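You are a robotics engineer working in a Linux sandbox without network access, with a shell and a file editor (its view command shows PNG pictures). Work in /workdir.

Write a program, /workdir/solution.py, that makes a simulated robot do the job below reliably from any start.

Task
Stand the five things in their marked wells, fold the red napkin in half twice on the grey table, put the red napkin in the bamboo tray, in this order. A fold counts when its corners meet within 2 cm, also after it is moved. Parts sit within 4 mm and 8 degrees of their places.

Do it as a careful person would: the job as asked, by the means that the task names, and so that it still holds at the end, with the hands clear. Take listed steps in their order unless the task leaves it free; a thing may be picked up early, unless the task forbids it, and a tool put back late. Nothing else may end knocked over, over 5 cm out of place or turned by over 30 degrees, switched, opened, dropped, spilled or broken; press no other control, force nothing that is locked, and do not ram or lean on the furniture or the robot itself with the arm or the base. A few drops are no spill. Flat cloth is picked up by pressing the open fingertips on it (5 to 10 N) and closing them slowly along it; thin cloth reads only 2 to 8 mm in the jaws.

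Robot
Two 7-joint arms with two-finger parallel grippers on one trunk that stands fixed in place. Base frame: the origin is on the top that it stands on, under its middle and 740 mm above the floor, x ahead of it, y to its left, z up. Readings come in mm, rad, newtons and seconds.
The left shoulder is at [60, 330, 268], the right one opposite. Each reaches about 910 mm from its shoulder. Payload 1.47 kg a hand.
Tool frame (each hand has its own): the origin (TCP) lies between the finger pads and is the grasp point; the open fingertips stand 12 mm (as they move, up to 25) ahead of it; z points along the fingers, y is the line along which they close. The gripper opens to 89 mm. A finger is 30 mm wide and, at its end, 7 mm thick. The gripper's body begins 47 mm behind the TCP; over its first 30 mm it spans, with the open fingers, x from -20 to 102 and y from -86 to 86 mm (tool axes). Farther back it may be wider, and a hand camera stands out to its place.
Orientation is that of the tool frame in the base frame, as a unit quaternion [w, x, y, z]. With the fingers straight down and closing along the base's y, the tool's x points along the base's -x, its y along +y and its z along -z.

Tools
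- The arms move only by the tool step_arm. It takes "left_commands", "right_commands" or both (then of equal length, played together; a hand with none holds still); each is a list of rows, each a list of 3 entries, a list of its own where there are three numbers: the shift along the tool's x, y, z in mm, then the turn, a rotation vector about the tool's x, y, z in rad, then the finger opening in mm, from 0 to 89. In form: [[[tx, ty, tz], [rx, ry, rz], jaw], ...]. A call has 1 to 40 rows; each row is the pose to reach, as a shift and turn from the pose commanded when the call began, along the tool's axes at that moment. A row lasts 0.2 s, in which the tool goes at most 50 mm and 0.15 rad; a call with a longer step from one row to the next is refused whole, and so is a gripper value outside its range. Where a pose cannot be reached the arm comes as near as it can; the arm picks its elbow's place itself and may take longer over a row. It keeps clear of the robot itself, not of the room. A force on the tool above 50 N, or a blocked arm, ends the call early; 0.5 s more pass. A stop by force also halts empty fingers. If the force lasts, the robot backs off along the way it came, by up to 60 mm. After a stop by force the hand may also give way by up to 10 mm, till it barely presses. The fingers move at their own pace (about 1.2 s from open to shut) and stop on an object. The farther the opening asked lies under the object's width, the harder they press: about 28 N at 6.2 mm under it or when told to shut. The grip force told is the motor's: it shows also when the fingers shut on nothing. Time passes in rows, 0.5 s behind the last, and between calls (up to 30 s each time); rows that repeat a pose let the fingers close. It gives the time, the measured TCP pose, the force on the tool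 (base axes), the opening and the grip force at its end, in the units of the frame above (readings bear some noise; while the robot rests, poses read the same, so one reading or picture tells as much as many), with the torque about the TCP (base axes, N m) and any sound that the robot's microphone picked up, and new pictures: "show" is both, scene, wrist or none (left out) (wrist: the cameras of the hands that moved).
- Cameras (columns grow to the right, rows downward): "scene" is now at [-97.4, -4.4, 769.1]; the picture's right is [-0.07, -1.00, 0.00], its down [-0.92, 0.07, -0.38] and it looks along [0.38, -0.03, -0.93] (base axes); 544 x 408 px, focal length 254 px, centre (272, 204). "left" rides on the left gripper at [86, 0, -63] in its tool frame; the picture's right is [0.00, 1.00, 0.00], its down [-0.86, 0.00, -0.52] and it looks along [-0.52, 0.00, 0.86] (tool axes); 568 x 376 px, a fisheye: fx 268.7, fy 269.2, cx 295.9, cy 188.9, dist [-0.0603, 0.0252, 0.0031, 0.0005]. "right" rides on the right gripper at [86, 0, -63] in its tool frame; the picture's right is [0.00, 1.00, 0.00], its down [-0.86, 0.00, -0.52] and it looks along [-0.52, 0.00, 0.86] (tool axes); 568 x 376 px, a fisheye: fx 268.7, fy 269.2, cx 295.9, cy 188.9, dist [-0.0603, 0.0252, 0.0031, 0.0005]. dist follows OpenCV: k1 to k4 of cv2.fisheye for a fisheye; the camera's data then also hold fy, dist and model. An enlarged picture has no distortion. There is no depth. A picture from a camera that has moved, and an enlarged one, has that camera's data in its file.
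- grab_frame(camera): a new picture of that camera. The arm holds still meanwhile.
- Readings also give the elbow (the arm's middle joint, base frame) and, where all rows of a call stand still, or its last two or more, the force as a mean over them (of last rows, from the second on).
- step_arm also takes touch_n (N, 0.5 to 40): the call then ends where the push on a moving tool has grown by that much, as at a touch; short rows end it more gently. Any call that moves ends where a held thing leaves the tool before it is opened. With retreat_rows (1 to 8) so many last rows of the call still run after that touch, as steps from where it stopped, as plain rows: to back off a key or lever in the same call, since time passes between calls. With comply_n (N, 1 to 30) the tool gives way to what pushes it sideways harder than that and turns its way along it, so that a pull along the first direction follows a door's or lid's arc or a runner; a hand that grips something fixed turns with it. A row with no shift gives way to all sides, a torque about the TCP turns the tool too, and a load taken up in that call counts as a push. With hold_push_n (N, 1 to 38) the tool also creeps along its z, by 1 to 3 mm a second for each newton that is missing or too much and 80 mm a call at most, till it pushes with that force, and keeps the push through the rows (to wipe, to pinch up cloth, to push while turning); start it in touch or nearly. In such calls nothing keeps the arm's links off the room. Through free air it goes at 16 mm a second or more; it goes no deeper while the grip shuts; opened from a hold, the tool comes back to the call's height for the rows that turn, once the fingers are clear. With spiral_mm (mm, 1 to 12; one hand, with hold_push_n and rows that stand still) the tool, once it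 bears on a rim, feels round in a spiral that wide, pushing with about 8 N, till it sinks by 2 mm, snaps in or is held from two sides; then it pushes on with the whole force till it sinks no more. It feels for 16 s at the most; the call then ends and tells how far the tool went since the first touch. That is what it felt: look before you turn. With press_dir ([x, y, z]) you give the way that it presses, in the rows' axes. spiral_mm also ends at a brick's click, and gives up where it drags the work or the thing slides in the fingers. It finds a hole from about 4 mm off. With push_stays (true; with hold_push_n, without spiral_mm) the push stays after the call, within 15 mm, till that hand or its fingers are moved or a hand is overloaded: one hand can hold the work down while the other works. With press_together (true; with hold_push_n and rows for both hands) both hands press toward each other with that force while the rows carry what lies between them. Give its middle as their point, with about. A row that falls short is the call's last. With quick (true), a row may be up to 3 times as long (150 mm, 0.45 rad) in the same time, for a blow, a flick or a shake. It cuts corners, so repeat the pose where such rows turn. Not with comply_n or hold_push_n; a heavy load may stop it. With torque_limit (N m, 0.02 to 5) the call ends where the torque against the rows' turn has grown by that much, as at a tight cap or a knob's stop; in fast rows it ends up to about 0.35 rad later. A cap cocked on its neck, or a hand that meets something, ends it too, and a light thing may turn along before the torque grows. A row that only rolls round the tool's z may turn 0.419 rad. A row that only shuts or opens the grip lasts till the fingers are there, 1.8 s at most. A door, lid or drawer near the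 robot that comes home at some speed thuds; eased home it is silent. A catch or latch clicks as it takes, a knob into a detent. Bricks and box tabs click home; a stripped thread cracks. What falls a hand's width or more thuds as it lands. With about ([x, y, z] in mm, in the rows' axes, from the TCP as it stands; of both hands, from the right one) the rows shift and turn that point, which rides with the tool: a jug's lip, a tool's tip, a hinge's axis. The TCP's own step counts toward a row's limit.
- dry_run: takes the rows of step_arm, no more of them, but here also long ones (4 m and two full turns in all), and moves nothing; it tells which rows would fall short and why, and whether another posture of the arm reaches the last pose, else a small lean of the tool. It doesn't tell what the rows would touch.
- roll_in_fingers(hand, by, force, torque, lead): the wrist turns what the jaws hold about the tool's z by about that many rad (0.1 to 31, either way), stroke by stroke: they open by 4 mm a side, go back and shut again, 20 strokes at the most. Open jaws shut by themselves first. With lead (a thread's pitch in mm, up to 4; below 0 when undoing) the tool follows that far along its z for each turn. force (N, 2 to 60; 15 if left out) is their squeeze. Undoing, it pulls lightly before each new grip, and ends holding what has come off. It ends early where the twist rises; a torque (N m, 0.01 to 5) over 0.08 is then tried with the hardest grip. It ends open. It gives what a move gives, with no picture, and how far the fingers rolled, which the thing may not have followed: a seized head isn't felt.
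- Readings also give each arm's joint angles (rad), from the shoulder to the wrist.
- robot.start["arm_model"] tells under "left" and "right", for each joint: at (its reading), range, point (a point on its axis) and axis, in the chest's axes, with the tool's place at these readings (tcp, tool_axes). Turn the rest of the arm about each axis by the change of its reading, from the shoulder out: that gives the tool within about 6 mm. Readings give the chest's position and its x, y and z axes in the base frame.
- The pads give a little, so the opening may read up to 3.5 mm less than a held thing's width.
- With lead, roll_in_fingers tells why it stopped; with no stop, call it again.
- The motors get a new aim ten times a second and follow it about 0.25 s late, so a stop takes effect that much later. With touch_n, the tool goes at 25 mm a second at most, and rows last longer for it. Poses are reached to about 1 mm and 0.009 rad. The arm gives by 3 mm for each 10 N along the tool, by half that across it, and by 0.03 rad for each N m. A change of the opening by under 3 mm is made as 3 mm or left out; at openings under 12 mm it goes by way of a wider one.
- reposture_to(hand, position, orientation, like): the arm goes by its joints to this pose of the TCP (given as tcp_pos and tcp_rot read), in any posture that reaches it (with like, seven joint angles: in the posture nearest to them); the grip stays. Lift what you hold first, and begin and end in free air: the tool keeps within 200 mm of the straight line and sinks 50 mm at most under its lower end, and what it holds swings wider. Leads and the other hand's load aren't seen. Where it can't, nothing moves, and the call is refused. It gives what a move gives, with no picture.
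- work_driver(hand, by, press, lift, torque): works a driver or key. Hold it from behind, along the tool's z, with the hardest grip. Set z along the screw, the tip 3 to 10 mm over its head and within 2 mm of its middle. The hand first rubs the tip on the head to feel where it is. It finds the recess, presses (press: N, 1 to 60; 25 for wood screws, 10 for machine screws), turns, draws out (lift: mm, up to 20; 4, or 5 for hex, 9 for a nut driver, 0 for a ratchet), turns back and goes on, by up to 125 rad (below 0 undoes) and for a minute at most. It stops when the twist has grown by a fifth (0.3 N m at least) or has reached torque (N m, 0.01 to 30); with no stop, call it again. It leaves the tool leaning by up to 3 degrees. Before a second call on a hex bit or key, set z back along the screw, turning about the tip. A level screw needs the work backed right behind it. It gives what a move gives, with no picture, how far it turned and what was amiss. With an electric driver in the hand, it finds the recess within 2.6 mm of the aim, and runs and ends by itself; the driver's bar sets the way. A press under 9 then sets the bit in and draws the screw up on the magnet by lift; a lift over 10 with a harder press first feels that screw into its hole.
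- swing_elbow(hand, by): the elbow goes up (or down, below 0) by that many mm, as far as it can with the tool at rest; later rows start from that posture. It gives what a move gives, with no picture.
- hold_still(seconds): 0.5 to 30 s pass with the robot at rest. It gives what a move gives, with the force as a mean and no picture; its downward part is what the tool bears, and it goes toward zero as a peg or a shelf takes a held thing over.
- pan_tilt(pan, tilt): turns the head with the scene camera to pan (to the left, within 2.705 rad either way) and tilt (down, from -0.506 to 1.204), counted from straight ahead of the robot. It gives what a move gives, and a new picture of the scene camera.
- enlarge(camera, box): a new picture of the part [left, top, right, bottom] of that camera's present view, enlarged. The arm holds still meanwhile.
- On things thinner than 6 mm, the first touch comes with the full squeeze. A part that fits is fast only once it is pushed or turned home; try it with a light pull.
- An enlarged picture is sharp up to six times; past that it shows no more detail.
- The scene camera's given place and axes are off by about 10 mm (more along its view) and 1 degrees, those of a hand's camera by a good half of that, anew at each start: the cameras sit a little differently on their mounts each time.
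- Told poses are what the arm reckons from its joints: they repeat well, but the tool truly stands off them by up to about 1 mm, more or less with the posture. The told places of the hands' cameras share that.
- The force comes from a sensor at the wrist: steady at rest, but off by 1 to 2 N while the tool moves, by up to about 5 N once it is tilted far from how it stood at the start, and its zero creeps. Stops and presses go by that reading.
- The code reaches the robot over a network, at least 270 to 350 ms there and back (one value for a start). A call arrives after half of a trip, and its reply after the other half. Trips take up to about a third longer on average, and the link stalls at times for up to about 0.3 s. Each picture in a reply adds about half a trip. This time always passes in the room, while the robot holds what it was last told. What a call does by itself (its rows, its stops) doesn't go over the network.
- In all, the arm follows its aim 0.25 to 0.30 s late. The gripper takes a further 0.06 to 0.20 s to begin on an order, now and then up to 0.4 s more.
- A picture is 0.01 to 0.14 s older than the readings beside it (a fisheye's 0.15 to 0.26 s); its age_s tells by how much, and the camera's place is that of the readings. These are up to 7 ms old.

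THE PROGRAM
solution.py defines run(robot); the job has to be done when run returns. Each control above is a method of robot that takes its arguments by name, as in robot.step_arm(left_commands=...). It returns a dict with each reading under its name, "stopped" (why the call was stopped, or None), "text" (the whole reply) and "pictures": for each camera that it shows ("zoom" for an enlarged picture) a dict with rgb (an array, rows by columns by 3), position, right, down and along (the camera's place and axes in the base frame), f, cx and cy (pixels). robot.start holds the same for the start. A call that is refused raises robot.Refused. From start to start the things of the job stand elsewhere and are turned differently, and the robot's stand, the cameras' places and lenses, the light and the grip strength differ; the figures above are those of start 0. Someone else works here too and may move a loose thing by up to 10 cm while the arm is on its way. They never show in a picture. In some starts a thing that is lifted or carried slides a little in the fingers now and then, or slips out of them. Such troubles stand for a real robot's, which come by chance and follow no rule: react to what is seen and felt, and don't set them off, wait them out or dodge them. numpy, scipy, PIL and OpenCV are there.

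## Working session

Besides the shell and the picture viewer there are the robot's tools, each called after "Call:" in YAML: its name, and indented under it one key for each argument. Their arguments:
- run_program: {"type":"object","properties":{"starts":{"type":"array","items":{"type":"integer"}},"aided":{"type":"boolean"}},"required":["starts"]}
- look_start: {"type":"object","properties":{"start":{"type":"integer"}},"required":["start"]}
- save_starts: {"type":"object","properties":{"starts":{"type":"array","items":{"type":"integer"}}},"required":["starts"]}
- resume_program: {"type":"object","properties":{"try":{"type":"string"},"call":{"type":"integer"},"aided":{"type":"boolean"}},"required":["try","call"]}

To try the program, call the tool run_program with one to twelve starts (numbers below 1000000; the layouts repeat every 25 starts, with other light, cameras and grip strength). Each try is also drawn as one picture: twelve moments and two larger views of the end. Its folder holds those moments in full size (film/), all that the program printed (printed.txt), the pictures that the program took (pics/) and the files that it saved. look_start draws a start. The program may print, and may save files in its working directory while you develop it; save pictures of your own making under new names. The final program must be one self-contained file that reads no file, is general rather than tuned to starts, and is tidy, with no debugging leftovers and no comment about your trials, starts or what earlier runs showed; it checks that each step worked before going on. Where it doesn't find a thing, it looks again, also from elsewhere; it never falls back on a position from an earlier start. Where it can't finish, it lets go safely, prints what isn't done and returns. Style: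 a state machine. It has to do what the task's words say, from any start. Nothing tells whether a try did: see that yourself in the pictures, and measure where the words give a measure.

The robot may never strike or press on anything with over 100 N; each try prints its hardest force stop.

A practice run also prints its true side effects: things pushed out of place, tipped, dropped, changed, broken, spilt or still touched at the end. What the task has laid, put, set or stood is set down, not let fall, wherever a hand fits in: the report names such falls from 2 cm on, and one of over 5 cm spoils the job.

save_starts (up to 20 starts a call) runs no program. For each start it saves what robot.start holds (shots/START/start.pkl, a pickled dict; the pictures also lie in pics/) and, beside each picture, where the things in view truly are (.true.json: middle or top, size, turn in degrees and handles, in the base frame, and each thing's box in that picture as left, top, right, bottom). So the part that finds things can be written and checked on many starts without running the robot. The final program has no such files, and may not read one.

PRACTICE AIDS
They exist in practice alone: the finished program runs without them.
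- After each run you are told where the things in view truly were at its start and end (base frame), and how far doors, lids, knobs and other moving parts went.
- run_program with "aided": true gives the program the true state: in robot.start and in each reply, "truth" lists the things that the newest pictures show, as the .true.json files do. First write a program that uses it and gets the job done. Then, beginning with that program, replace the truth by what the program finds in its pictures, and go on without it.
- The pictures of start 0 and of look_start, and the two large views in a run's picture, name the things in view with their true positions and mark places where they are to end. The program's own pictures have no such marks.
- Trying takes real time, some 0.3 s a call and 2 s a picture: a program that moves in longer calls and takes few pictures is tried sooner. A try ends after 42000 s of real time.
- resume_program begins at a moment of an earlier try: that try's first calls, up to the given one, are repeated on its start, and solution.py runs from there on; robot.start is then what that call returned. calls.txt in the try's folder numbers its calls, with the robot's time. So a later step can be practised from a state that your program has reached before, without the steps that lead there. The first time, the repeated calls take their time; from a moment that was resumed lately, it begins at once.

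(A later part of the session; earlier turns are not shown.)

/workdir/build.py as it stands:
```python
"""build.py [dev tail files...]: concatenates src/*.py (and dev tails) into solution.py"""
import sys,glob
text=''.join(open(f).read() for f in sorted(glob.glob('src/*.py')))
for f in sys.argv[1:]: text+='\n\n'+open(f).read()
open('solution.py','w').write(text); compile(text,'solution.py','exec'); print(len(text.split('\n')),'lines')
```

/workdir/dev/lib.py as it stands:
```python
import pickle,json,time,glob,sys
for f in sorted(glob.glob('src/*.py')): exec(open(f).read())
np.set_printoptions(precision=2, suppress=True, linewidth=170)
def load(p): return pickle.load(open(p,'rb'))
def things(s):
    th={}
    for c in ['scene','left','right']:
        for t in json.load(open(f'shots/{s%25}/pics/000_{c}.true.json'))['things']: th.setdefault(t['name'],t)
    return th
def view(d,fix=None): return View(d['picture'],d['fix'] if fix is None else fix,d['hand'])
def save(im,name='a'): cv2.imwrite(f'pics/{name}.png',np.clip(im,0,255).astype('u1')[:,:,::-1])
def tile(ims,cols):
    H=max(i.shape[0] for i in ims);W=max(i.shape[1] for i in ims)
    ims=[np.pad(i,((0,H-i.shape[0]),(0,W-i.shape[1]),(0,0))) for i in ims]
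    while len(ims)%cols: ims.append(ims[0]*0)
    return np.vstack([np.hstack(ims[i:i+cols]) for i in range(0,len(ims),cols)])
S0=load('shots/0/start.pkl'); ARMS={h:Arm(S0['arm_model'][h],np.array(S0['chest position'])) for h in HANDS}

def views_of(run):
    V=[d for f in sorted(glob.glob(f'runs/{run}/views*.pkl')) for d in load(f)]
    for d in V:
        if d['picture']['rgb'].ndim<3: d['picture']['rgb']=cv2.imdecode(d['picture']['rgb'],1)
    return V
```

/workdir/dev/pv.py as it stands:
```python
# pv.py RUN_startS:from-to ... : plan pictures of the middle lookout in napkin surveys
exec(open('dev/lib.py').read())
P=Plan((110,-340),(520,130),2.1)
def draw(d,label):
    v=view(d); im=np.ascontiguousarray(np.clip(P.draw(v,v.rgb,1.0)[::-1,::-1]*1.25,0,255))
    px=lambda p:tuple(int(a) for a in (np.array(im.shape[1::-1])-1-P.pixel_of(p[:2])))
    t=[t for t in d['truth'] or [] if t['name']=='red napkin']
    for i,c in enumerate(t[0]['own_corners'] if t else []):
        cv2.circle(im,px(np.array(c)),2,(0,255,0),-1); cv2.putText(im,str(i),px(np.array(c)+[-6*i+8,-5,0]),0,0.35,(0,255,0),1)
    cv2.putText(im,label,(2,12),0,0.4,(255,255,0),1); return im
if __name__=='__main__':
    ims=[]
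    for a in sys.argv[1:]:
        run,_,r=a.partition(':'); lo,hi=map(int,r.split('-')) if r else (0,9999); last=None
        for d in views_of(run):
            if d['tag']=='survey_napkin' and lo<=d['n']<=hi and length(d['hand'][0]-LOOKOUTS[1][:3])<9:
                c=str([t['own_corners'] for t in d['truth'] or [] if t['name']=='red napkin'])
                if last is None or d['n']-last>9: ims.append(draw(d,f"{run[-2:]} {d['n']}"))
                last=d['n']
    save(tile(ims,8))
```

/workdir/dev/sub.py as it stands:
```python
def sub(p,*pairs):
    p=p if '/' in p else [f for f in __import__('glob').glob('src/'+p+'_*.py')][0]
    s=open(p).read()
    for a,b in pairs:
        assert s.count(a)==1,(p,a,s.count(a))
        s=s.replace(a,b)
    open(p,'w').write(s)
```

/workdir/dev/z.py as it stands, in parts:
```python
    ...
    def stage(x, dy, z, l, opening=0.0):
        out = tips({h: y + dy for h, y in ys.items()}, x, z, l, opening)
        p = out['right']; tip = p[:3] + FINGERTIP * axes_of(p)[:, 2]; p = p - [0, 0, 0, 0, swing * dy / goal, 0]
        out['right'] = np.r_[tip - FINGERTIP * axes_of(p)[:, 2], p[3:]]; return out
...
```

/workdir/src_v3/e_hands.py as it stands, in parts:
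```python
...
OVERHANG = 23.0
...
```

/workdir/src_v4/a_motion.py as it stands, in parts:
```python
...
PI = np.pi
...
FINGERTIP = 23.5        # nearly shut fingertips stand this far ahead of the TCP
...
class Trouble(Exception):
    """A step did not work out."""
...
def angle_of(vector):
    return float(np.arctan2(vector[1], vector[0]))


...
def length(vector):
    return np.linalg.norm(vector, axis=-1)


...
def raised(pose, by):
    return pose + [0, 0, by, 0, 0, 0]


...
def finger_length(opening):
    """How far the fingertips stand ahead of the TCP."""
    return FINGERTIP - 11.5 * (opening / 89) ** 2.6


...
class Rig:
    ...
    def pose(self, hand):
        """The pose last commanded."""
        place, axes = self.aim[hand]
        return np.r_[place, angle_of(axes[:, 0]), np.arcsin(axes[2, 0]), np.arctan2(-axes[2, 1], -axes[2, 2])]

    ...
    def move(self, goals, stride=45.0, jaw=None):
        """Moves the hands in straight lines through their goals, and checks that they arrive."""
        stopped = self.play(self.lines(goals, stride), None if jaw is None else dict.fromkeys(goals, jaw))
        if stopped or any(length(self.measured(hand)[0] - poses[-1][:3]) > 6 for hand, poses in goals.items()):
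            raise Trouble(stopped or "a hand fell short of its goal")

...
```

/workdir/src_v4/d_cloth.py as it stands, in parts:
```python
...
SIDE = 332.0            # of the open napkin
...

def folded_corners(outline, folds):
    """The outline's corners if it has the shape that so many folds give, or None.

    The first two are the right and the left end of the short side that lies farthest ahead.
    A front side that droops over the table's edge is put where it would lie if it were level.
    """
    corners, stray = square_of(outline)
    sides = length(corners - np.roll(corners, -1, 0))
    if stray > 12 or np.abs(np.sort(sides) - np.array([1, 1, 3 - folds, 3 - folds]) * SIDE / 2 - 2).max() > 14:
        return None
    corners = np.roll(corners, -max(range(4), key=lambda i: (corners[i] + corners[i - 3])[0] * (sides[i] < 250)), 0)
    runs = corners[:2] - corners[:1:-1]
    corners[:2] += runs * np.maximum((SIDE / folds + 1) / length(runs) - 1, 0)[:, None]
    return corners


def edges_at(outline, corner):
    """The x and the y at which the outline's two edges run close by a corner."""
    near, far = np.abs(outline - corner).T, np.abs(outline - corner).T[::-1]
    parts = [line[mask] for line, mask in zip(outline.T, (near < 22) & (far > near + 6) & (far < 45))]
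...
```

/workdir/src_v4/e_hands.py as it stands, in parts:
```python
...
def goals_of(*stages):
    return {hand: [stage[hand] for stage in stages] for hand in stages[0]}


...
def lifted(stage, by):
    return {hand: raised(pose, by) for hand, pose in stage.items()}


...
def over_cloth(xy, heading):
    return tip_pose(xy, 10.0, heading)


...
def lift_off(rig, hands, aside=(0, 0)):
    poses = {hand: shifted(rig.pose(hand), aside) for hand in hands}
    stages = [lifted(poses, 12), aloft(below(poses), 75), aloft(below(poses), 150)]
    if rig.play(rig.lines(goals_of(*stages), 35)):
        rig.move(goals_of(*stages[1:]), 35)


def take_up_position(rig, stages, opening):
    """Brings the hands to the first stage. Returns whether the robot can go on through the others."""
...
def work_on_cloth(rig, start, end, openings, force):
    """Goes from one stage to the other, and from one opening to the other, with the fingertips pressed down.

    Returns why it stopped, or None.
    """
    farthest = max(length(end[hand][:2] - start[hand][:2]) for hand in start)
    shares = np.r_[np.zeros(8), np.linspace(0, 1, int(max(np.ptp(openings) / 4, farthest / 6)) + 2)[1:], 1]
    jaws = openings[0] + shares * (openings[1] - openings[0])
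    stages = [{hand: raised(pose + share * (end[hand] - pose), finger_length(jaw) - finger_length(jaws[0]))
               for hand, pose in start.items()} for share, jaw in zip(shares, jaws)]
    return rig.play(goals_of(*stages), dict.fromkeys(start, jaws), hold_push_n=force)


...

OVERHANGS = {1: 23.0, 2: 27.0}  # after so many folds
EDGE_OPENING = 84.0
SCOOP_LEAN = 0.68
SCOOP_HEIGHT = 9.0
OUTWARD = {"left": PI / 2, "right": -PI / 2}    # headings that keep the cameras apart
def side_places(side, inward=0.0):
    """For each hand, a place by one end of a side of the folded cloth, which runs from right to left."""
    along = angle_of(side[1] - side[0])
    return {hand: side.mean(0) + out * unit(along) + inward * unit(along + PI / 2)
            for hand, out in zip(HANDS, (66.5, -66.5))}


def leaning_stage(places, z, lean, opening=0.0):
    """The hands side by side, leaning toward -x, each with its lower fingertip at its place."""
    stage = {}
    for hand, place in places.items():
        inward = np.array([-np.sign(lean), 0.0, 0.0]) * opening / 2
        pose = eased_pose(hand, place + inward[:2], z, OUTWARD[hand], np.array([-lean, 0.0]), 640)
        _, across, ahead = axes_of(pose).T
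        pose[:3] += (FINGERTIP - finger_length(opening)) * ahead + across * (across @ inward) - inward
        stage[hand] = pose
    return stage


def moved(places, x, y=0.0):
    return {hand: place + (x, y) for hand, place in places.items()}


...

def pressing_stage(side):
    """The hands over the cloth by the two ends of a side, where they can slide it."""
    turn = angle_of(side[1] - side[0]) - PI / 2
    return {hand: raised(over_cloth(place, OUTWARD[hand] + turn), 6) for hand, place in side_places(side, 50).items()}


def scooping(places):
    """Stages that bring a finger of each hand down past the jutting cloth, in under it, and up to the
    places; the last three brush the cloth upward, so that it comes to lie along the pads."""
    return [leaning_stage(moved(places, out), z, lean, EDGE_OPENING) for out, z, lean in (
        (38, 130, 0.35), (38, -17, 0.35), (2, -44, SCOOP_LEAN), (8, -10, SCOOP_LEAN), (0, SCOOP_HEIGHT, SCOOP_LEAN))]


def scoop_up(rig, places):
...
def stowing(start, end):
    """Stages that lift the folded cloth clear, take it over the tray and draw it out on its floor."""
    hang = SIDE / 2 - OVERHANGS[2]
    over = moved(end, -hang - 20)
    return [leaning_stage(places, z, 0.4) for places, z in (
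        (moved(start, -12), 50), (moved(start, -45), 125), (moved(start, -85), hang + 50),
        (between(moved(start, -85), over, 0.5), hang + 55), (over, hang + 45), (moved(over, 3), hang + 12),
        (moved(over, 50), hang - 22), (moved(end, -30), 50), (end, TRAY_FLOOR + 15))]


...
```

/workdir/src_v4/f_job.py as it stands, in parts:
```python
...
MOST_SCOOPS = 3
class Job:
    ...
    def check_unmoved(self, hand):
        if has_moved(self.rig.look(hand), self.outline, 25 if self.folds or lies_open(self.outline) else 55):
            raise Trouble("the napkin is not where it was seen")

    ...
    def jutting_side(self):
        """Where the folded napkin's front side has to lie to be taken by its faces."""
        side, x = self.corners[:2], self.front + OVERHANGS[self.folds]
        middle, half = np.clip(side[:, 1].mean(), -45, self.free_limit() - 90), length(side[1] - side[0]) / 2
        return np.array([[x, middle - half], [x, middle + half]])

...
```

```bash
cd /workdir && sed -n 300,560p src/f_job.py; cat dev/log.py dev/fixed.py dev/trace.py dev/lim.py dev/spy.py
```

```text
    def aim_at_well(self):
        """The pose that has the held thing's foot over its well, from one picture of both."""
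        rig, kind = self.rig, self.held
        number, pose = self.wells[kind.label], rig.pose("right")
        top = pose[:2] + kind.reach * unit(pose[3])
        view = rig.look("right", np.vstack([
            at_height(top + ring(8) * (kind.top + 10), CARRY_HEIGHT + kind.height),
            at_height(self.well_of(kind) + ring(8) * (kind.top + 20), WELL_TOP)]))
        well = find_wells(view, self.tray, [number], 6).get(number)
        top = trace_top(view, kind, top, CARRY_HEIGHT, 6.0, np.ones(view.rgb.shape[:2], np.float32))
        if well is None or top is None:
            raise Trouble(f"the {kind.name} and its well do not both show")
        self.tray[:2] += well - self.well_of(kind)
        foot = top - kind.height * (rig.measured("right")[1] @ self.upright)[:2]
        return shifted(pose, well - foot)

    def place(self):
        """Lowers the thing by touch; where it meets the rim, it is tried a little to each side."""
        rig, kind, above = self.rig, self.held, self.aim_at_well()
        low = raised(above, WELL_TOP + 8 - CARRY_HEIGHT)
        seat = raised(above, TRAY_FLOOR - CARRY_HEIGHT)
        rig.move({"right": [above, raised(low, 10)]}, 25)
        for offset in ((0, 0), *(2.0 * ring(6))):
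            rig.move({"right": [shifted(low, offset)]}, 5)
            rig.feel({"right": [raised(shifted(seat, offset), -4)]}, 2.5, 3)
            if not self.still_held():
                raise Trouble(f"the {kind.name} has left the fingers")
            if rig.measured("right")[0][2] - seat[2] < 8:
                rig.set_jaws(["right"], 2 * kind.radius + 12)
                rig.move({"right": [shifted(above, offset)]}, 25)
                return self.check_seat
            rig.move({"right": [shifted(low, offset)]}, 10)
        raise Trouble(f"the {kind.name} does not go into its well")

    def check_seat(self):
        """Looks for the thing's top over its well, from farther back if it does not show."""
        rig, kind, self.held = self.rig, self.held, None
        pose = rig.pose("right")
        for back, up in ((0, 0), (40, 20), (20, 70)):
            rig.travel("right", raised(shifted(pose, -back * unit(pose[3])), up), 89 if back else None)
            top = trace_top(rig.look("right"), kind, self.well_of(kind), TRAY_FLOOR, 5.0)
            if top is not None and length(top - self.well_of(kind)) < 5:
                self.waiting, self.in_doubt = [other for other in self.waiting if other.name != kind.name], False
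                return self.survey_things if self.waiting else self.feel_table_edge
        raise Trouble(f"the {kind.name} does not show in its well")

    # ---- the napkin

    def free_limit(self):
        """The y up to which the table is free for the napkin."""
        return min(100.0, on_tray(self.tray, corners_of(-TRAY_SIZE / 2, TRAY_SIZE / 2))[:, 1].min() - 35)

    def feel_table_edge(self):
        """Finds the table's front edge with the side of the shut fingers."""
        rig, y = self.rig, self.free_limit() - 300
        for x in () if self.front else (540, 590, 640):
            below = tip_pose((x, y), -10, 0.0)
            rig.travel("right", hovering(below), 0)
            rig.move({"right": [raised(below, 45)]})
            if not rig.feel({"right": [below]}, 5, 3) and rig.feel({"right": [shifted(below, (-110, 0))]}, 4, 2):
                self.front = rig.measured("right")[0][0] - 15
            rig.move({"right": [shifted(raised(rig.pose("right"), 6), (6, 0)), hovering(rig.pose("right"))]})
            if self.front:
                break
        if not self.front:
            raise Trouble("the table's front edge is not to be felt")
        return self.survey_napkin

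    def safe_ways(self, plans):
        """The ways to carry out the plans that keep the hands off the tray and what stands in it."""
        seated = np.c_[at_height(on_tray(self.tray, WELLS), 52), WELL_RADII + 10]
        rim = evenly(on_tray(self.tray, corners_of(*TRAY_OPEN)), 5.0)
        return roomiest(self.rig, [plan for plan in plans if all(
            pose[0] + 12 + 16 * abs(np.sin(pose[3])) < self.front and length(rim - pose[:2]).min() > 34
            for pose in plan.pinches.values())], seated)

    def napkin_outlines(self, poses, count, z=1.0):
        """The napkin's outline from that many of the poses."""
        self.rig.park_left()
        outlines = []
        for pose in (*poses, *OVERVIEWS):
            self.rig.travel("right", pose, 89)
            outline = napkin_outline(self.rig.look("right"), z)
            outlines += [] if outline is None else [outline]
            if len(outlines) == count:
                return outlines
        raise Trouble("the napkin does not show")

    def survey_napkin(self):
        """Checks the folds that were made; without any, checks whether the napkin lies open."""
        if self.folds:
            self.outline, = self.napkin_outlines(LOOKOUTS[1:], 1, 2.0 * self.folds)
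            self.corners = folded_corners(self.outline, self.folds)
            if self.corners is not None:
                if length(self.corners[:2] - self.jutting_side()).max() > 5 + self.slides + 2 * self.scoops:
                    return self.slide_out
                self.slides = 0
                return self.fold_again if self.folds == 1 else self.stow
            self.folds = 0
        first, self.outline, last = self.napkin_outlines(LOOKOUTS, 3)
        self.tips = tips_of(self.outline, (first, last))
        slack = 1.5 * sum(area > 0.97 * SIDE ** 2 for area in self.areas[-4:])
        return self.fold_once if lies_open(self.outline, slack) else self.spread

    def reach_for(self, plans):
        """Brings the hands over the pinches of the first plan that the robot can carry out."""
        for plan in islice(plans, 10):
            if take_up_position(self.rig, plan.stages(), PINCH_OPENING):
                self.check_unmoved(next(reversed(plan.pinches)))
                return plan
        return None

    def check_unmoved(self, hand):
        if has_moved(self.rig.look(hand), self.outline, 25 if self.folds or lies_open(self.outline) else 55):
            raise Trouble("the napkin is not where it was seen")

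    def ways_to_spread(self):
        """By a smooth side, over the table's edge if it can be; or else by what seems an edge; where
        that has not helped for a while, with one hand."""
        outline, table = self.outline, (self.front, self.free_limit())
        plans = [(stray + 7 * (plan.course.way != PI), plan) for stray, *pair in smooth_sides(outline, self.tips)
                 for plan in side_spreadings(*pair, *table)]
        for _, plan in sorted(plans, key=lambda entry: entry[0]):
            yield from self.safe_ways([plan])[:2]
        if len(self.areas) % 4 or max(self.areas[-2:]) > 0.55 * SIDE ** 2:
            for pair, inset in product(likely_edges(outline, self.tips)[:6], (95, 75, 55)):
                yield from self.safe_ways(rough_spreadings(outline, *pair, inset, *table))[:1]
        for tip in sorted(self.tips, key=lambda tip: -tip.trust):
            yield from self.safe_ways(draggings(corner_pinch(tip, 1), table[1]))[:1]
        yield from self.safe_ways(draggings(over_cloth(outline.mean(0), PI / 2), table[1]))

    def spread(self):
        """Hangs the napkin from an edge, pulls it taut and lays it out on the table."""
        rig = self.rig
        self.areas.append(area_of(self.outline))
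        if len(self.areas) > MOST_SPREADS:
            return None
        plan = self.reach_for(self.ways_to_spread())
        if plan is None:
            raise Trouble("there is no way to take hold of the napkin")
        take_hold(rig, plan)
        carry_cloth(rig, plan.lifting(), 45)
        rig.feel(goals_of(plan.laying(plan.widest)[0]), 4, 2.5)
        taut = length(span_of(below(stage_of(rig, plan.pinches))))
        carry_cloth(rig, plan.laying(taut - 5), 35)
        smooth_out(rig, plan.pinches)
        lift_off(rig, plan.pinches)
        return self.survey_napkin

    def fold_once(self):
        """Lifts the napkin by its middle line and lays it down doubled, along x."""
        rig, y = self.rig, self.free_limit() - 205
        plan = self.reach_for(way for ends in middle_lines(self.outline, self.tips)
                              for way in self.safe_ways(halvings(ends, y))[:2])
        if plan is None:
            return self.spread
        take_hold(rig, plan)
        carry_cloth(rig, plan.lifting(), 25)
        carry_cloth(rig, plan.laying(plan.widest), 25)
        rig.set_jaws(HANDS, 26)
        lift_off(rig, HANDS, (0, -26))
        self.folds = 1
        return self.survey_napkin

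    def jutting_side(self):
        """Where the folded napkin's front side has to lie to be taken by its faces."""
        side, x = self.corners[:2], self.front + OVERHANGS[self.folds]
        middle, half = np.clip(side[:, 1].mean(), -45, self.free_limit() - 90), length(side[1] - side[0]) / 2
        return np.array([[x, middle - half], [x, middle + half]])

    def slide_out(self):
        """Presses on the folded napkin and slides it until its end juts over the table's front edge."""
        rig = self.rig
        self.slides += 1
        start, end = pressing_stage(self.corners[:2]), pressing_stage(self.jutting_side())
        if not take_up_position(rig, [lifted(start, 125), start, end], 30):
            self.folds = 0
            raise Trouble("there is no way to slide the napkin")
        self.check_unmoved("right")
        rig.move(goals_of(lifted(start, 25), start), 35)
        work_on_cloth(rig, start, end, (30, 30), 4)
        lift_off(rig, HANDS)
        return self.survey_napkin

    def take_jutting_end(self):
        """Returns where the fingertips hold the napkin's front end.

        Where the jaws do not read the thickness of its layers, they let it go again and None is returned.
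        """
        rig = self.rig
        places = {hand: np.array([self.front + 3, y]) for hand, (_, y) in side_places(self.corners[:2]).items()}
        if not take_up_position(rig, scooping(places), EDGE_OPENING):
            raise Trouble("the hands cannot reach under the napkin")
        self.check_unmoved("right")
        scoop_up(rig, places)
        excess = np.array([rig.gap(hand) for hand in HANDS]) - LAYER * 2 ** self.folds
        if np.all((excess > -0.7) & (excess < 2.2)) or self.scoops >= MOST_SCOOPS and excess.min() > -1.5:
            self.scoops = 0
            return places
        let_go(rig, places, SCOOP_HEIGHT, SCOOP_LEAN)
        self.scoops += 1
        if self.scoops > MOST_SCOOPS:
            raise Trouble("the napkin's layers are not in the fingers")
        return None

    def fold_again(self):
        """Turns the jutting end over, so that its loose corners come onto those of the other end.

        What the fingers have drawn in while they shut shows in how far the other end has followed.
        """
        rig, places = self.rig, side_places(self.corners[:1:-1])
        head, tail = [edges_at(self.outline, corner) for corner in self.corners[1:3]]
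        head[0] = max(head[0], tail[0] + SIDE + 1)
        start = self.take_jutting_end()
        if start is None:
            return self.survey_napkin
        end = moved(places, *(tail - places["left"] + (head - start["left"]) * (1, -1) + (5, 0)))
        carry_cloth(rig, turning_over(start, moved(end, 16))[:3], 25)
        outline = napkin_outline(rig.look("right"), 2.0)
        drawn = np.zeros(2) if outline is None else edges_at(outline, tail + (8, 0)) - tail
        end = moved(end, 2 * drawn[0], drawn[1])
        carry_cloth(rig, turning_over(start, end)[3:], 25)
        let_go(rig, end, 16, -0.2)
        self.folds = 2
        return self.survey_napkin

    def stow(self):
        """Takes the folded napkin by its fold and lays it in the tray."""
        rig = self.rig
        self.sight_tray()
        start = self.take_jutting_end()
        if start is None:
            return self.survey_napkin
        end = side_places(on_tray(self.tray, np.array([[90, -103], [90, 63]])))
        carry_cloth(rig, stowing(start, end), 28)
        let_go(rig, end, TRAY_FLOOR + 15, 0.4)
        return self.check_tray

    def check_tray(self):
        outline, = self.napkin_outlines(LOOKOUTS[::-1], 1, TRAY_FLOOR + 4)
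        self.stowed = beyond_tray(self.tray, outline).max() < 5 and folded_corners(outline, 2) is not None
        return None if self.stowed else self.survey_napkin


def run(robot):
    Job(robot).run()
import sys, pickle, time, traceback
np.set_printoptions(precision=2, suppress=True, linewidth=170)
class Logged:
    """dev wrapper: logs calls"""
    def __init__(s, robot):
        s.r = robot; s.start = robot.start; s.Refused = robot.Refused; s.n = 0; s.f = open('calls.log', 'w'); s.truth = robot.start.get('truth'); s.t0=time.time()
        if len(s.start.get('pictures', {})) < 3:
            s.start = dict(s.start); s.start['pictures'] = dict(pickle.load(open('/workdir/shots/0/start.pkl', 'rb'))['pictures'], **s.start.get('pictures', {}))
    nap = None
    def __getattr__(s, name):
        def call(**kw):
            r = getattr(s.r, name)(**kw); s.n += 1
            if r.get('truth'): s.truth = r['truth']
            o = {k: (len(v) if k.endswith('commands') else v) for k, v in kw.items() if k not in ('like', 'orientation')}
            line = f"{s.n} {name} {o} real {time.time()-s.t0:.0f}"
            if 'right_tcp_pos' in r:
                hs = [h for h in HANDS if h + '_commands' in kw or kw.get('hand') == h]
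                line += f" t={r['clock']} " + ' '.join(f"|{h[0]} {r[h+'_tcp_pos']} F{r[h+'_force']} gap {r[h+'_finger_gap']} gf {r[h+'_grip_force']}" for h in hs) + f" {r['stopped']}"
            keys = ('clock','left_','right_','chest','head','left joints','right joints','left elbow','right elbow')
            if name not in ('enlarge','grab_frame'):
                for l in r['text'].split('\n'):
                    if l and not l.startswith(keys) and 'every row is in reach' not in l: line += '\n      > ' + l[:330]
            print(line, file=s.f, flush=True)
            return r
        return call
    def true(s, name):
        for t in s.truth or []:
            if t['name'] == name: return t
def keep(name, obj):
    pickle.dump(obj, open(name + '.pkl', 'wb'))
VIEWS = []
_look = Rig.look
def look_logged(self, camera, around=None):
    v = _look(self, camera, around)
    VIEWS.append(dict(picture=dict(v.picture, rgb=cv2.imencode('.png', np.asarray(v.picture['rgb'], np.uint8))[1]), hand=v.hand, fix=self.fix[camera].copy(), camera=camera, truth=self.robot.truth, n=self.robot.n, tag=getattr(self, 'tag', '')))
    return v
Rig.look = look_logged
def dev_run(main):
    def run(robot):
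        sys.stdout = open('log.txt', 'w', buffering=1)
        try: main(Logged(robot))
        except Exception: traceback.print_exc(file=sys.stdout)
        for i in range(0, len(VIEWS), 70): keep('views' + (str(i // 70) if i else ''), VIEWS[i:i + 70])
    return run
FIX = np.array([-0.6489991083952897, -0.5666983016593325, 4.95923738472077, -0.00046913073776190035, -0.0029383405060898673, -0.0033614319477180167]); TRAY_Y = 270
# dev: traces states and key functions
def _wrap_state(name):
    f = getattr(Job, name)
    def g(self, *a):
        self.rig.tag = name; print('STATE', name, self.rig.reading['clock'], 'call', self.rig.robot.n)
        return f(self, *a)
    g.__name__ = name; setattr(Job, name, g)
for _n in 'recover locate_tray measure_wells survey_things pick carry place check_seat feel_table_edge survey_napkin spread fold_once slide_out fold_again stow check_tray lay_down stand_up take_back flick'.split():
    if hasattr(Job, _n): _wrap_state(_n)
_outl = Job.napkin_outlines
def _outl2(self, *a):
    o = _outl(self, *a); t = self.rig.robot.true('red napkin')
    if t:
        c = np.array(t['own_corners']); print('   TRUE', c.astype(int).tolist(), t['lies_open'], 'top', t['top_z'], 'max', length(c[:, None] - c).max().round())
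    sq, stray = square_of(o[len(o) // 2]); print('   square', sq.round().astype(int).tolist(), 'sides', length(sq - np.roll(sq, 1, 0)).round(), 'stray', round(stray, 1), 'area', round(area_of(o[len(o) // 2]) / SIDE ** 2, 2), 'front', self.front)
    self.rig.robot.nap = t
    return o
Job.napkin_outlines = _outl2
_hold = take_hold
def take_hold(rig, plan):
    t = getattr(rig.robot, 'nap', None); pinches = plan.pinches
    c = np.array(t['own_corners']) if isinstance(t, dict) else np.zeros((1, 3))
    print('   pinch', 'edge' if plan.course.way == PI else 'half' if plan.course.lean else 'y', {h: (p[:2].round().tolist(), float(round(p[3], 1)), 'corner', int(length(c[:, :2] - p[:2]).argmin()), round(length(c[:, :2] - p[:2]).min())) for h, p in pinches.items()})
    try: _hold(rig, plan)
    finally: print('   pinched', [rig.gap(h) for h in pinches])
_scoop = scoop_up
def scoop_up(rig, *a):
    try: return _scoop(rig, *a)
    finally: print('   scooped', [rig.gap(h) for h in HANDS])
_feel = Rig.feel
def _feel2(self, goals, *a):
    r = _feel(self, goals, *a)
    print('   feel', r, [(self.measured(h)[0].round(1).tolist(), float(round(self.measured(h)[0][2] - goals[h][-1][2], 1)), self.force(h).tolist()) for h in goals]); return r
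Rig.feel = _feel2
_tt = trace_top
def trace_top(view, kind, place, floor, *a):
    r = _tt(view, kind, place, floor, *a); print('   top', kind.label, floor, None if r is None else r - place); return r
_ea = edges_at
def edges_at(o, c):
    r = _ea(o, c); print('   edges', c, r); return r
def main(robot):
    job = Job(robot)
    if 'VARY' in globals(): VARY(robot)
    if robot.start['clock'] > 5:
        job.rig.fix['right'] = FIX; job.waiting = []; job.tray = np.array([300.5, TRAY_Y, 0.]); job.wells = {'x': 0}
        job.locate_tray = RESUME(job) if 'RESUME' in globals() else job.locate_tray
    job.run()
run = dev_run(main)
MOST_TROUBLES=4; MOST_SPREADS=7
# dev: extra pictures around the face grip and the releases
def snap(rig, tag, hands=('left',), jaw=True):
    old = getattr(rig, 'tag', '')
    for hand in hands:
        rig.tag = tag
        if jaw:
            r = rig.robot.enlarge(camera=hand, box=[110, 90, 480, 340]); v = r['pictures']['zoom']
            VIEWS.append(dict(picture=dict(v, rgb=cv2.imencode('.png', np.asarray(v['rgb'], np.uint8))[1]), n=rig.robot.n, tag=tag))
        else: rig.look(hand)
    rig.tag = old; t = rig.robot.true('red napkin')
    if t: c = np.array(t['own_corners']); print('   SNAP', tag, c.astype(int).tolist(), 'max', length(c[:, None] - c).max().round(), [rig.gap(h) for h in HANDS])
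_play = Rig.play
def _play2(self, tracks, jaws=None, **o):
    if jaws and len(tracks) == 2 and np.ndim(jaws['left']) and len(jaws['left']) == 14 and jaws['left'][0] > 70: snap(self, 'before', HANDS)
    return _play(self, tracks, jaws, **o)
Rig.play = _play2
_scoop2 = scoop_up
def scoop_up(rig, *a):
    try: return _scoop2(rig, *a)
    finally: snap(rig, 'scooped', HANDS)
_letgo = let_go
def let_go(rig, *a):
    snap(rig, 'down'); _letgo(rig, *a); snap(rig, 'laid', jaw=False)
```

```bash
cd /workdir && cat dev/sub.py dev/zj.py dev/pv3.py | head -90; nproc; grep -n "STATE\|scooped\|square\|Trouble" runs/060_start41/log.txt | tail -32
```

```text
def sub(p,*pairs):
    p=p if '/' in p else [f for f in __import__('glob').glob('src/'+p+'_*.py')][0]
    s=open(p).read()
    for a,b in pairs:
        assert s.count(a)==1,(p,a,s.count(a))
        s=s.replace(a,b)
    open(p,'w').write(s)
# zj.py RUN_startS:n ... : crops of the jaw pictures, turned so that the table is level
exec(open('dev/lib.py').read())
ims=[]
for a in sys.argv[1:]:
    run,*f=a.split(':')
    for d in views_of(run):
        if 'hand' in d or not any(x==d['tag'] or x==str(d['n']) for x in f): continue
        p=d['picture']; pos=np.array(p['position']); side=1 if np.array(p['along'])[1]<0 else -1
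        y=pos[1]-side*(86-16)
        xs=np.arange(440,560,0.3); zs=np.arange(60,-30,-0.3); X,Z=np.meshgrid(xs,zs)
        Q=np.stack([X,X*0+y,Z],-1)-pos; c=Q@np.array([p['right'],p['down'],p['along']]).T
        uv=(c[...,:2]/c[...,2:]*p['f']+[p['cx'],p['cy']]).astype('f4')
        im=cv2.remap(p['rgb'],uv,None,1); im=np.ascontiguousarray((255*(im/255.)**0.6).astype('u1'))
        px=lambda x,z:(int((x-440)/0.3),int((60-z)/0.3))
        cv2.line(im,px(440,0),px(500.6,0),(0,255,0),1); cv2.line(im,px(500.6,0),px(500.6,-20),(0,255,0),1)
        cv2.putText(im,f"{run[-2:]} {d['n']} {'l' if side>0 else 'r'} {d['tag']}",(3,12),0,0.45,(255,255,0),1); ims.append(im)
save(tile(ims,4))
# pv3.py RUN [starts]: one row per start, one picture per napkin survey, with the pinches that followed
import sys,re,os,glob
args=sys.argv[1:]; sys.argv=sys.argv[:1]
exec(open('dev/pv.py').read().split("if __name__")[0].replace('Plan((110,-340),(520,130),2.1)','Plan((100,-340),(520,160),float(os.environ.get("CELL",1.9)))'))
rows=[]; N=int(os.environ.get('N',6))
for d in sorted(glob.glob(f'runs/{args[0]}_*'),key=lambda d:int(d.split('start')[1])):
    s=d.split('start')[1]
    if args[1:] and s not in args[1:]: continue
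    pin=[]; n=0
    for l in open(d+'/log.txt'):
        m=re.match(r'STATE \w+ [\d.]+ call (\d+)',l)
        if m: n=int(m[1])
        if l.startswith('   pinch '): pin.append((n,eval(l[l.index('{'):])))
    ims=[]; last=None
    for v in views_of(os.path.basename(d)):
        if v['tag']=='survey_napkin' and length(v['hand'][0]-LOOKOUTS[1][:3])<9:
            if last is None or v['n']-last>9:
                im=draw(v,f"{s} {v['n']}"); px=lambda p:tuple(int(a) for a in (np.array(im.shape[1::-1])-1-P.pixel_of(p[:2])))
                for n,ps in pin:
                    if 0<=n-v['n']<7:
                        for h,p in ps.items():
                            c=np.array(p[0]); u=22*unit(p[1]+PI/2); cv2.line(im,px(c-u),px(c+u),(0,255,255) if h=='left' else (255,255,255),2)
                ims.append(im)
            last=v['n']
    ims=ims[int(os.environ.get('FROM',0)):][:N]
    if ims: rows+=ims+[ims[0]*0]*(N-len(ims))
save(tile(rows,int(os.environ.get('COLS',N))))
2
107:STATE spread 784.2 call 390
111:STATE survey_napkin 831.4 call 405
113:   square [[156, 93], [156, -242], [493, -239], [489, 95]] sides [333. 335. 337. 334.] stray 6.9 area 1.02 front 500.1
114:STATE fold_once 852.8 call 416
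117:STATE survey_napkin 912.5 call 438
119:   square [[130, 67], [135, -102], [471, -97], [471, 69]] sides [341. 169. 336. 166.] stray 7.9 area 0.51 front 500.1
120:STATE slide_out 924.9 call 443
121:STATE survey_napkin 950.4 call 452
123:   square [[183, -99], [519, -98], [520, 68], [184, 69]] sides [168. 336. 166. 337.] stray 5.4 area 0.51 front 500.1
124:STATE fold_again 965.8 call 457
128:   scooped [2.7, 2.4]
129:   SNAP scooped [[513, 60, 23], [192, 71, 1], [194, 72, 2], [515, 60, 28]] max 324.0 [2.7, 2.4]
133:STATE survey_napkin 1007.0 call 479
135:   square [[180, 65], [191, -102], [358, -88], [347, 82]] sides [168. 167. 168. 170.] stray 4.0 area 0.26 front 500.1
136:STATE slide_out 1023.9 call 484
137:STATE survey_napkin 1056.5 call 494
139:   square [[362, 78], [361, -89], [526, -86], [522, 83]] sides [161. 167. 165. 169.] stray 7.2 area 0.25 front 500.1
140:STATE stow 1071.8 call 499
142:   scooped [10.9, 3.2]
143:   SNAP scooped [[365, 76, 5], [361, 77, 1], [363, 78, 1], [359, 75, 3]] max 6.0 [10.9, 3.2]
146:STATE survey_napkin 1109.0 call 520
148:   square [[361, 76], [364, -90], [526, -86], [523, 84]] sides [162. 166. 162. 170.] stray 5.9 area 0.25 front 500.1
149:STATE stow 1124.7 call 525
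151:   scooped [4.1, 2.7]
152:   SNAP scooped [[370, 80, 5], [365, 79, 1], [367, 80, 1], [363, 78, 3]] max 8.0 [4.1, 2.7]
155:STATE survey_napkin 1161.4 call 546
157:   square [[364, 78], [366, -87], [517, -85], [520, 85]] sides [156. 165. 151. 170.] stray 8.4 area 0.23 front 500.1
159:   square [[364, 79], [365, -87], [517, -85], [521, 86]] sides [157. 167. 152. 171.] stray 8.0 area 0.24 front 500.1
160:STATE spread 1189.7 call 560
164:STATE survey_napkin 1231.0 call 574
166:   square [[219, -24], [278, -212], [399, -153], [366, 173]] sides [246. 196. 135. 328.] stray 59.1 area 0.35 front 500.1
167:STATE spread 1250.0 call 584
```

```bash
cd /workdir && for s in 42 45; do echo == $s; grep -n "STATE \(fold\|stow\|slide\|spread\)\|scooped\|square\|Trouble" runs/060_start$s/log.txt | cut -c1-170 | grep -v SNAP | tail -36; done
```

```text
== 42
61:   square [[206, -30], [227, -167], [446, -151], [415, 44]] sides [221. 139. 219. 197.] stray 33.6 area 0.32 front 500.1
62:STATE spread 327.7 call 188
68:   square [[115, 86], [152, -246], [452, -217], [431, 98]] sides [316. 334. 302. 315.] stray 23.8 area 0.91 front 500.1
69:STATE spread 419.5 call 226
75:   square [[154, 104], [169, -218], [494, -183], [483, 108]] sides [329. 322. 327. 292.] stray 9.9 area 0.91 front 500.1
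76:STATE spread 474.6 call 251
82:   square [[160, -236], [496, -209], [498, 83], [166, 92]] sides [328. 336. 293. 332.] stray 8.8 area 0.94 front 500.1
83:STATE spread 529.0 call 276
89:   square [[157, 85], [166, -244], [501, -203], [491, 89]] sides [334. 329. 338. 292.] stray 7.5 area 0.94 front 500.1
90:STATE spread 585.6 call 302
96:   square [[164, 96], [163, -230], [496, -206], [502, 85]] sides [339. 326. 334. 291.] stray 10.9 area 0.94 front 500.1
97:STATE spread 641.1 call 327
103:   square [[151, 100], [159, -234], [494, -221], [477, 115]] sides [327. 334. 335. 336.] stray 5.4 area 1.01 front 500.1
104:STATE fold_once 717.2 call 357
109:   square [[128, 67], [136, -101], [471, -96], [470, 70]] sides [342. 168. 335. 166.] stray 5.6 area 0.51 front 500.1
110:STATE slide_out 779.0 call 376
113:   square [[186, -98], [519, -97], [522, 70], [183, 70]] sides [168. 333. 166. 340.] stray 3.2 area 0.51 front 500.1
114:STATE fold_again 818.8 call 390
118:   scooped [2.7, 2.3]
125:   square [[178, 67], [190, -101], [356, -89], [346, 80]] sides [169. 168. 167. 169.] stray 3.9 area 0.26 front 500.1
126:STATE slide_out 876.8 call 417
129:   square [[361, 78], [362, -89], [525, -88], [522, 81]] sides [161. 167. 163. 169.] stray 5.0 area 0.25 front 500.1
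130:STATE stow 922.2 call 431
132:   scooped [4.6, 3.0]
138:   square [[364, 81], [365, -87], [517, -86], [519, 83]] sides [155. 167. 152. 169.] stray 4.0 area 0.23 front 500.1
140:   square [[365, -87], [517, -86], [520, 84], [365, 82]] sides [169. 153. 170. 156.] stray 5.1 area 0.24 front 500.1
141:STATE spread 988.3 call 466
147:   square [[195, -137], [360, -199], [426, 40], [333, 146]] sides [315. 176. 248. 142.] stray 20.2 area 0.38 front 500.1
148:STATE spread 1053.4 call 490
== 45
68:STATE spread 429.8 call 214
74:   square [[175, 102], [144, -219], [485, -214], [467, 123]] sides [293. 323. 341. 338.] stray 15.1 area 0.94 front 500.20000000000005
75:STATE spread 485.1 call 239
81:   square [[132, -229], [466, -243], [476, 90], [140, 96]] sides [325. 335. 333. 336.] stray 9.6 area 1.0 front 500.20000000000005
82:STATE spread 549.1 call 264
88:   square [[158, -237], [483, -243], [495, 90], [156, 96]] sides [333. 325. 334. 339.] stray 8.7 area 1.0 front 500.20000000000005
89:STATE spread 626.8 call 294
95:   square [[157, 94], [159, -241], [495, -237], [492, 94]] sides [335. 336. 335. 331.] stray 8.9 area 1.01 front 500.20000000000005
96:STATE fold_once 691.7 call 320
101:   square [[135, 70], [136, -98], [471, -96], [474, 70]] sides [339. 168. 335. 166.] stray 8.1 area 0.51 front 500.20000000000005
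102:STATE slide_out 756.0 call 339
105:   square [[178, 54], [186, -113], [520, -95], [515, 71]] sides [337. 167. 334. 166.] stray 5.2 area 0.51 front 500.20000000000005
106:STATE slide_out 796.6 call 353
109:   square [[181, 53], [189, -114], [520, -94], [517, 72]] sides [337. 167. 331. 167.] stray 5.5 area 0.51 front 500.20000000000005
110:STATE fold_again 836.7 call 367
114:   scooped [2.3, 2.0]
121:   square [[172, 54], [195, -116], [359, -92], [339, 75]] sides [169. 172. 166. 168.] stray 5.4 area 0.26 front 500.20000000000005
122:STATE slide_out 892.9 call 394
125:   square [[361, -94], [523, -92], [524, 76], [361, 77]] sides [171. 162. 168. 163.] stray 3.8 area 0.25 front 500.20000000000005
126:STATE stow 938.2 call 408
128:   scooped [12.1, 3.2]
134:   square [[358, 75], [363, -96], [526, -89], [524, 78]] sides [166. 172. 162. 167.] stray 5.6 area 0.25 front 500.20000000000005
135:STATE stow 990.9 call 434
137:   scooped [12.1, 3.2]
143:   square [[357, 73], [367, -99], [528, -88], [521, 79]] sides [165. 172. 162. 167.] stray 5.2 area 0.25 front 500.20000000000005
144:STATE stow 1043.7 call 460
146:   scooped [12.1, 4.3]
152:   square [[357, 71], [368, -100], [528, -87], [521, 80]] sides [165. 171. 161. 167.] stray 5.3 area 0.25 front 500.20000000000005
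153:STATE stow 1097.8 call 486
155:   scooped [12.1, 3.2]
161:   square [[244, 316], [254, 148], [424, 167], [414, 336]] sides [171. 168. 171. 170.] stray 13.7 area 0.26 front 500.20000000000005
164:   square [[240, 319], [246, 152], [419, 169], [410, 347]] sides [172. 168. 174. 178.] stray 14.5 area 0.27 front 500.20000000000005
166:   square [[240, 322], [245, 154], [419, 171], [410, 351]] sides [173. 169. 175. 180.] stray 14.6 area 0.27 front 500.20000000000005
167:STATE spread 1174.2 call 525
173:   square [[177, -5], [266, -94], [407, -96], [281, 116]] sides [159. 125. 141. 246.] stray 17.1 area 0.22 front 500.20000000000005
174:STATE spread 1231.0 call 549
```

```bash
cd /workdir && python3 - <<'E'
import sys; sys.path.insert(0,'dev')
from sub import sub
sub('e',
('''    """The hands side by side, leaning toward -x, each with its lower fingertip at its place."""''',
 '''    """The hands side by side, leaning toward -x, each with its lower fingertip at its place
    and its upper one clear of the table."""'''),
('''        pose[:3] += (FINGERTIP - finger_length(opening)) * ahead + across * (across @ inward) - inward
        stage[hand] = pose
''','''        upward = across * np.sign(across[2]) * opening / 2
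        pose[:3] += (FINGERTIP - finger_length(opening)) * ahead + upward - inward
        stage[hand] = raised(pose, max(0.0, SCOOP_HEIGHT - z - 2 * upward[2]))
'''),
('SCOOP_HEIGHT = 9.0','SCOOP_HEIGHT = 11.0'),
('OVERHANGS = {1: 23.0, 2: 27.0}  # after so many folds','OVERHANG = 26.0'),
('hang = SIDE / 2 - OVERHANGS[2]','hang = SIDE / 2 - OVERHANG'),
('''def pressing_stage(side):
    """The hands over the cloth by the two ends of a side, where they can slide it."""
    turn = angle_of(side[1] - side[0]) - PI / 2
    return {hand: raised(over_cloth(place, OUTWARD[hand] + turn), 6) for hand, place in side_places(side, 50).items()}
''','''def pressing_stage(side, inward):
    """The hands over the cloth, that far inward of the two ends of a side, where they can slide it."""
    turn = angle_of(side[1] - side[0]) - PI / 2
    return {hand: raised(over_cloth(place, OUTWARD[hand] + turn), 6)
            for hand, place in side_places(side, inward).items()}
'''),
('''    """Stages that bring a finger of each hand down past the jutting cloth, in under it, and up to the
    places; the last three brush the cloth upward, so that it comes to lie along the pads."""
    return [leaning_stage(moved(places, out), z, lean, EDGE_OPENING) for out, z, lean in (
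        (38, 130, 0.35), (38, -17, 0.35), (2, -44, SCOOP_LEAN), (8, -10, SCOOP_LEAN), (0, SCOOP_HEIGHT, SCOOP_LEAN))]
''','''    """Stages that bring a finger of each hand down past the jutting cloth, in under it, and up to the
    places; the last three brush the cloth outward and upward, so that it comes to lie along the pads."""
    sweep = ((-3, -41), (6, -20), (8, 6), (0, SCOOP_HEIGHT))
    return ([leaning_stage(moved(places, 40), z, 0.35, EDGE_OPENING) for z in (130, -17)]
            + [leaning_stage(moved(places, out), z, SCOOP_LEAN, EDGE_OPENING) for out, z in sweep])
'''),
('''    farthest = max(length(end[hand][:2] - start[hand][:2]) for hand in start)
''','''    farthest = max(length((end[hand] - start[hand])[:4] * (1, 1, 0, 60)) for hand in start)
'''),
)
sub('d',
('''def folded_corners(outline, folds):''','''def folded_corners(outline, folds, front):'''),
('''    if stray > 12 or np.abs(np.sort(sides) - np.array([1, 1, 3 - folds, 3 - folds]) * SIDE / 2 - 2).max() > 14:
        return None
    corners = np.roll(corners, -max(range(4), key=lambda i: (corners[i] + corners[i - 3])[0] * (sides[i] < 250)), 0)
    runs = corners[:2] - corners[:1:-1]
    corners[:2] += runs * np.maximum((SIDE / folds + 1) / length(runs) - 1, 0)[:, None]
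    return corners
''','''    corners = np.roll(corners, -max(range(4), key=lambda i: (corners[i] + corners[i - 3])[0] * (sides[i] < 250)), 0)
    runs, drooping = corners[:2] - corners[:1:-1], corners[:2, 0] > front - 5
    lacks = SIDE / folds + 1 - length(runs)
    widths = length(corners[::2] - corners[1::2]) - SIDE / 2 - 2
    if stray > 12 + 6 * drooping.any() or np.abs(widths).max() > 14 or np.any(np.abs(lacks) > 14 + 40 * drooping):
        return None
    corners[:2] += runs * (np.maximum(lacks, 0) / length(runs))[:, None]
    return corners
'''))
sub('f',
('''        self.folds = 0
        self.slides = 0
''','''        self.folds = 0
        self.turned = False             # whether the twice folded napkin has its loose corners in front
        self.slides = 0
'''),
('''folded_corners(self.outline, self.folds)
            if self.corners is not None:
''','''folded_corners(self.outline, self.folds, self.front)
            if self.corners is not None:
                if self.folds == 2 and not self.turned:
                    return self.turn_round
'''),
('self.front + OVERHANGS[self.folds]','self.front + OVERHANG'),
('''        start, end = pressing_stage(self.corners[:2]), pressing_stage(self.jutting_side())
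''','''        inward = SIDE / self.folds - 50 if self.corners[:2, 0].mean() > self.front + OVERHANG else 50
        start, end = pressing_stage(self.corners[:2], inward), pressing_stage(self.jutting_side(), inward)
'''),
('np.array([self.front + 3, y])','np.array([self.front + 5, y])'),
('''        if np.all((excess > -0.7) & (excess < 2.2)) or self.scoops >= MOST_SCOOPS and excess.min() > -1.5:''',
 '''        least = -0.7 * self.folds
        if np.all((excess > least) & (excess < 2.2)) or self.scoops >= MOST_SCOOPS and excess.min() > least:'''),
('''        self.folds = 2
        return self.survey_napkin
''','''        self.folds, self.turned = 2, False
        return self.survey_napkin

    def turn_round(self):
        """Presses on the twice folded napkin and turns it until its loose corners lie in front."""
        rig, middle = self.rig, self.corners.mean(0)
        heading = angle_of(middle - rig.arms["right"].foot) + PI / 2
        turn = PI / 2 + angle_of(self.corners[1] - self.corners[0])
        start, halfway, end = [{"right": over_cloth(middle, heading - share * turn)} for share in (0, 0.5, 1)]
        if not take_up_position(rig, [lifted(start, 125), start, halfway, end], EDGE_OPENING):
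            raise Trouble("there is no way to turn the napkin")
        self.check_unmoved("right")
        rig.move(goals_of(lifted(start, 25), start), 35)
        work_on_cloth(rig, start, end, (EDGE_OPENING, EDGE_OPENING), 5)
        lift_off(rig, start)
        self.turned = True
        return self.survey_napkin
'''),
('"""Takes the folded napkin by its fold and lays it in the tray."""','"""Takes the folded napkin by its loose corners and lays it in the tray."""'),
('folded_corners(outline, 2) is not None','folded_corners(outline, 2, self.front) is not None'),
)
sub('dev/trace.py',("fold_again stow","fold_again turn_round stow"))
E
cat > dev/r1.py <<'E'
def RESUME(job):
    job.front = 500.1; job.folds = 1
    return job.survey_napkin
E
grep -n "STATE" runs/060_start41/log.txt | tail -14; grep -n "STATE" runs/060_start45/log.txt | tail -24; grep -n "^45[0-7] " runs/060_start41/calls.log | cut -c1-150; tail -n +445 runs/060_start41/calls.txt | head -15 | cut -c1-150
python3 build.py dev/log.py dev/fixed.py dev/trace.py dev/spy.py dev/r1.py
```

```text
117:STATE survey_napkin 912.5 call 438
120:STATE slide_out 924.9 call 443
121:STATE survey_napkin 950.4 call 452
124:STATE fold_again 965.8 call 457
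133:STATE survey_napkin 1007.0 call 479
136:STATE slide_out 1023.9 call 484
137:STATE survey_napkin 1056.5 call 494
140:STATE stow 1071.8 call 499
146:STATE survey_napkin 1109.0 call 520
149:STATE stow 1124.7 call 525
155:STATE survey_napkin 1161.4 call 546
160:STATE spread 1189.7 call 560
164:STATE survey_napkin 1231.0 call 574
167:STATE spread 1250.0 call 584
89:STATE spread 626.8 call 294
93:STATE survey_napkin 672.1 call 309
96:STATE fold_once 691.7 call 320
99:STATE survey_napkin 743.6 call 334
102:STATE slide_out 756.0 call 339
103:STATE survey_napkin 781.1 call 348
106:STATE slide_out 796.6 call 353
107:STATE survey_napkin 821.1 call 362
110:STATE fold_again 836.7 call 367
119:STATE survey_napkin 876.8 call 389
122:STATE slide_out 892.9 call 394
123:STATE survey_napkin 923.0 call 403
126:STATE stow 938.2 call 408
132:STATE survey_napkin 975.2 call 429
135:STATE stow 990.9 call 434
141:STATE survey_napkin 1028.1 call 455
144:STATE stow 1043.7 call 460
150:STATE survey_napkin 1082.0 call 481
153:STATE stow 1097.8 call 486
159:STATE check_tray 1141.8 call 508
162:STATE survey_napkin 1157.2 call 513
167:STATE spread 1174.2 call 525
171:STATE survey_napkin 1217.0 call 539
174:STATE spread 1231.0 call 549
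471:450 step_arm {'left_commands': 4, 'right_commands': 4} real 4391 t=943.8 |l [421.0, 52.6, 39.1] F[-0.4, 0.4, -1.0] gap 29.9 gf 0.1 |r [420.5, -80.
472:451 step_arm {'left_commands': 18, 'right_commands': 18, 'hold_push_n': 4} real 4453 t=948.3 |l [472.9, 50.8, 26.7] F[-1.0, -0.4, 3.2] gap 30.4 gf
473:452 step_arm {'left_commands': 6, 'right_commands': 6} real 4478 t=950.4 |l [472.4, 52.5, 172.1] F[-0.2, 0.8, -0.9] gap 29.9 gf 0.1 |r [472.8, -81
474:453 reposture_to {'hand': 'left', 'position': [363.020092081879, 640.0838801258037, 263.6374828037261]} real 4503 t=956.2 |l [362.8, 640.3, 263.8]
475:454 reposture_to {'hand': 'right', 'position': [451.99645482171985, -80.00641704080095, 321.9937960553325]} real 4533 t=962.6 |r [451.8, -80.3, 32
476:455 step_arm {'right_commands': 1} real 4542 t=964.4 |r [451.9, -80.2, 322.1] F[1.4, 1.4, -0.7] gap 88.4 gf 0.1 None
477:456 hold_still {'seconds': 0.5} real 4548 t=965.8  None
478:457 grab_frame {'camera': 'right'} real 4550
445 934.0 s step_arm
446 939.1 s step_arm
447 939.4 s dry_run
448 940.7 s hold_still
449 941.1 s grab_frame
450 943.8 s step_arm
451 948.3 s step_arm
452 950.4 s step_arm
453 956.2 s reposture_to
454 962.6 s reposture_to
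455 964.4 s step_arm
456 965.8 s hold_still
457 966.1 s grab_frame
458 972.6 s reposture_to
459 973.9 s step_arm
2128 lines
```

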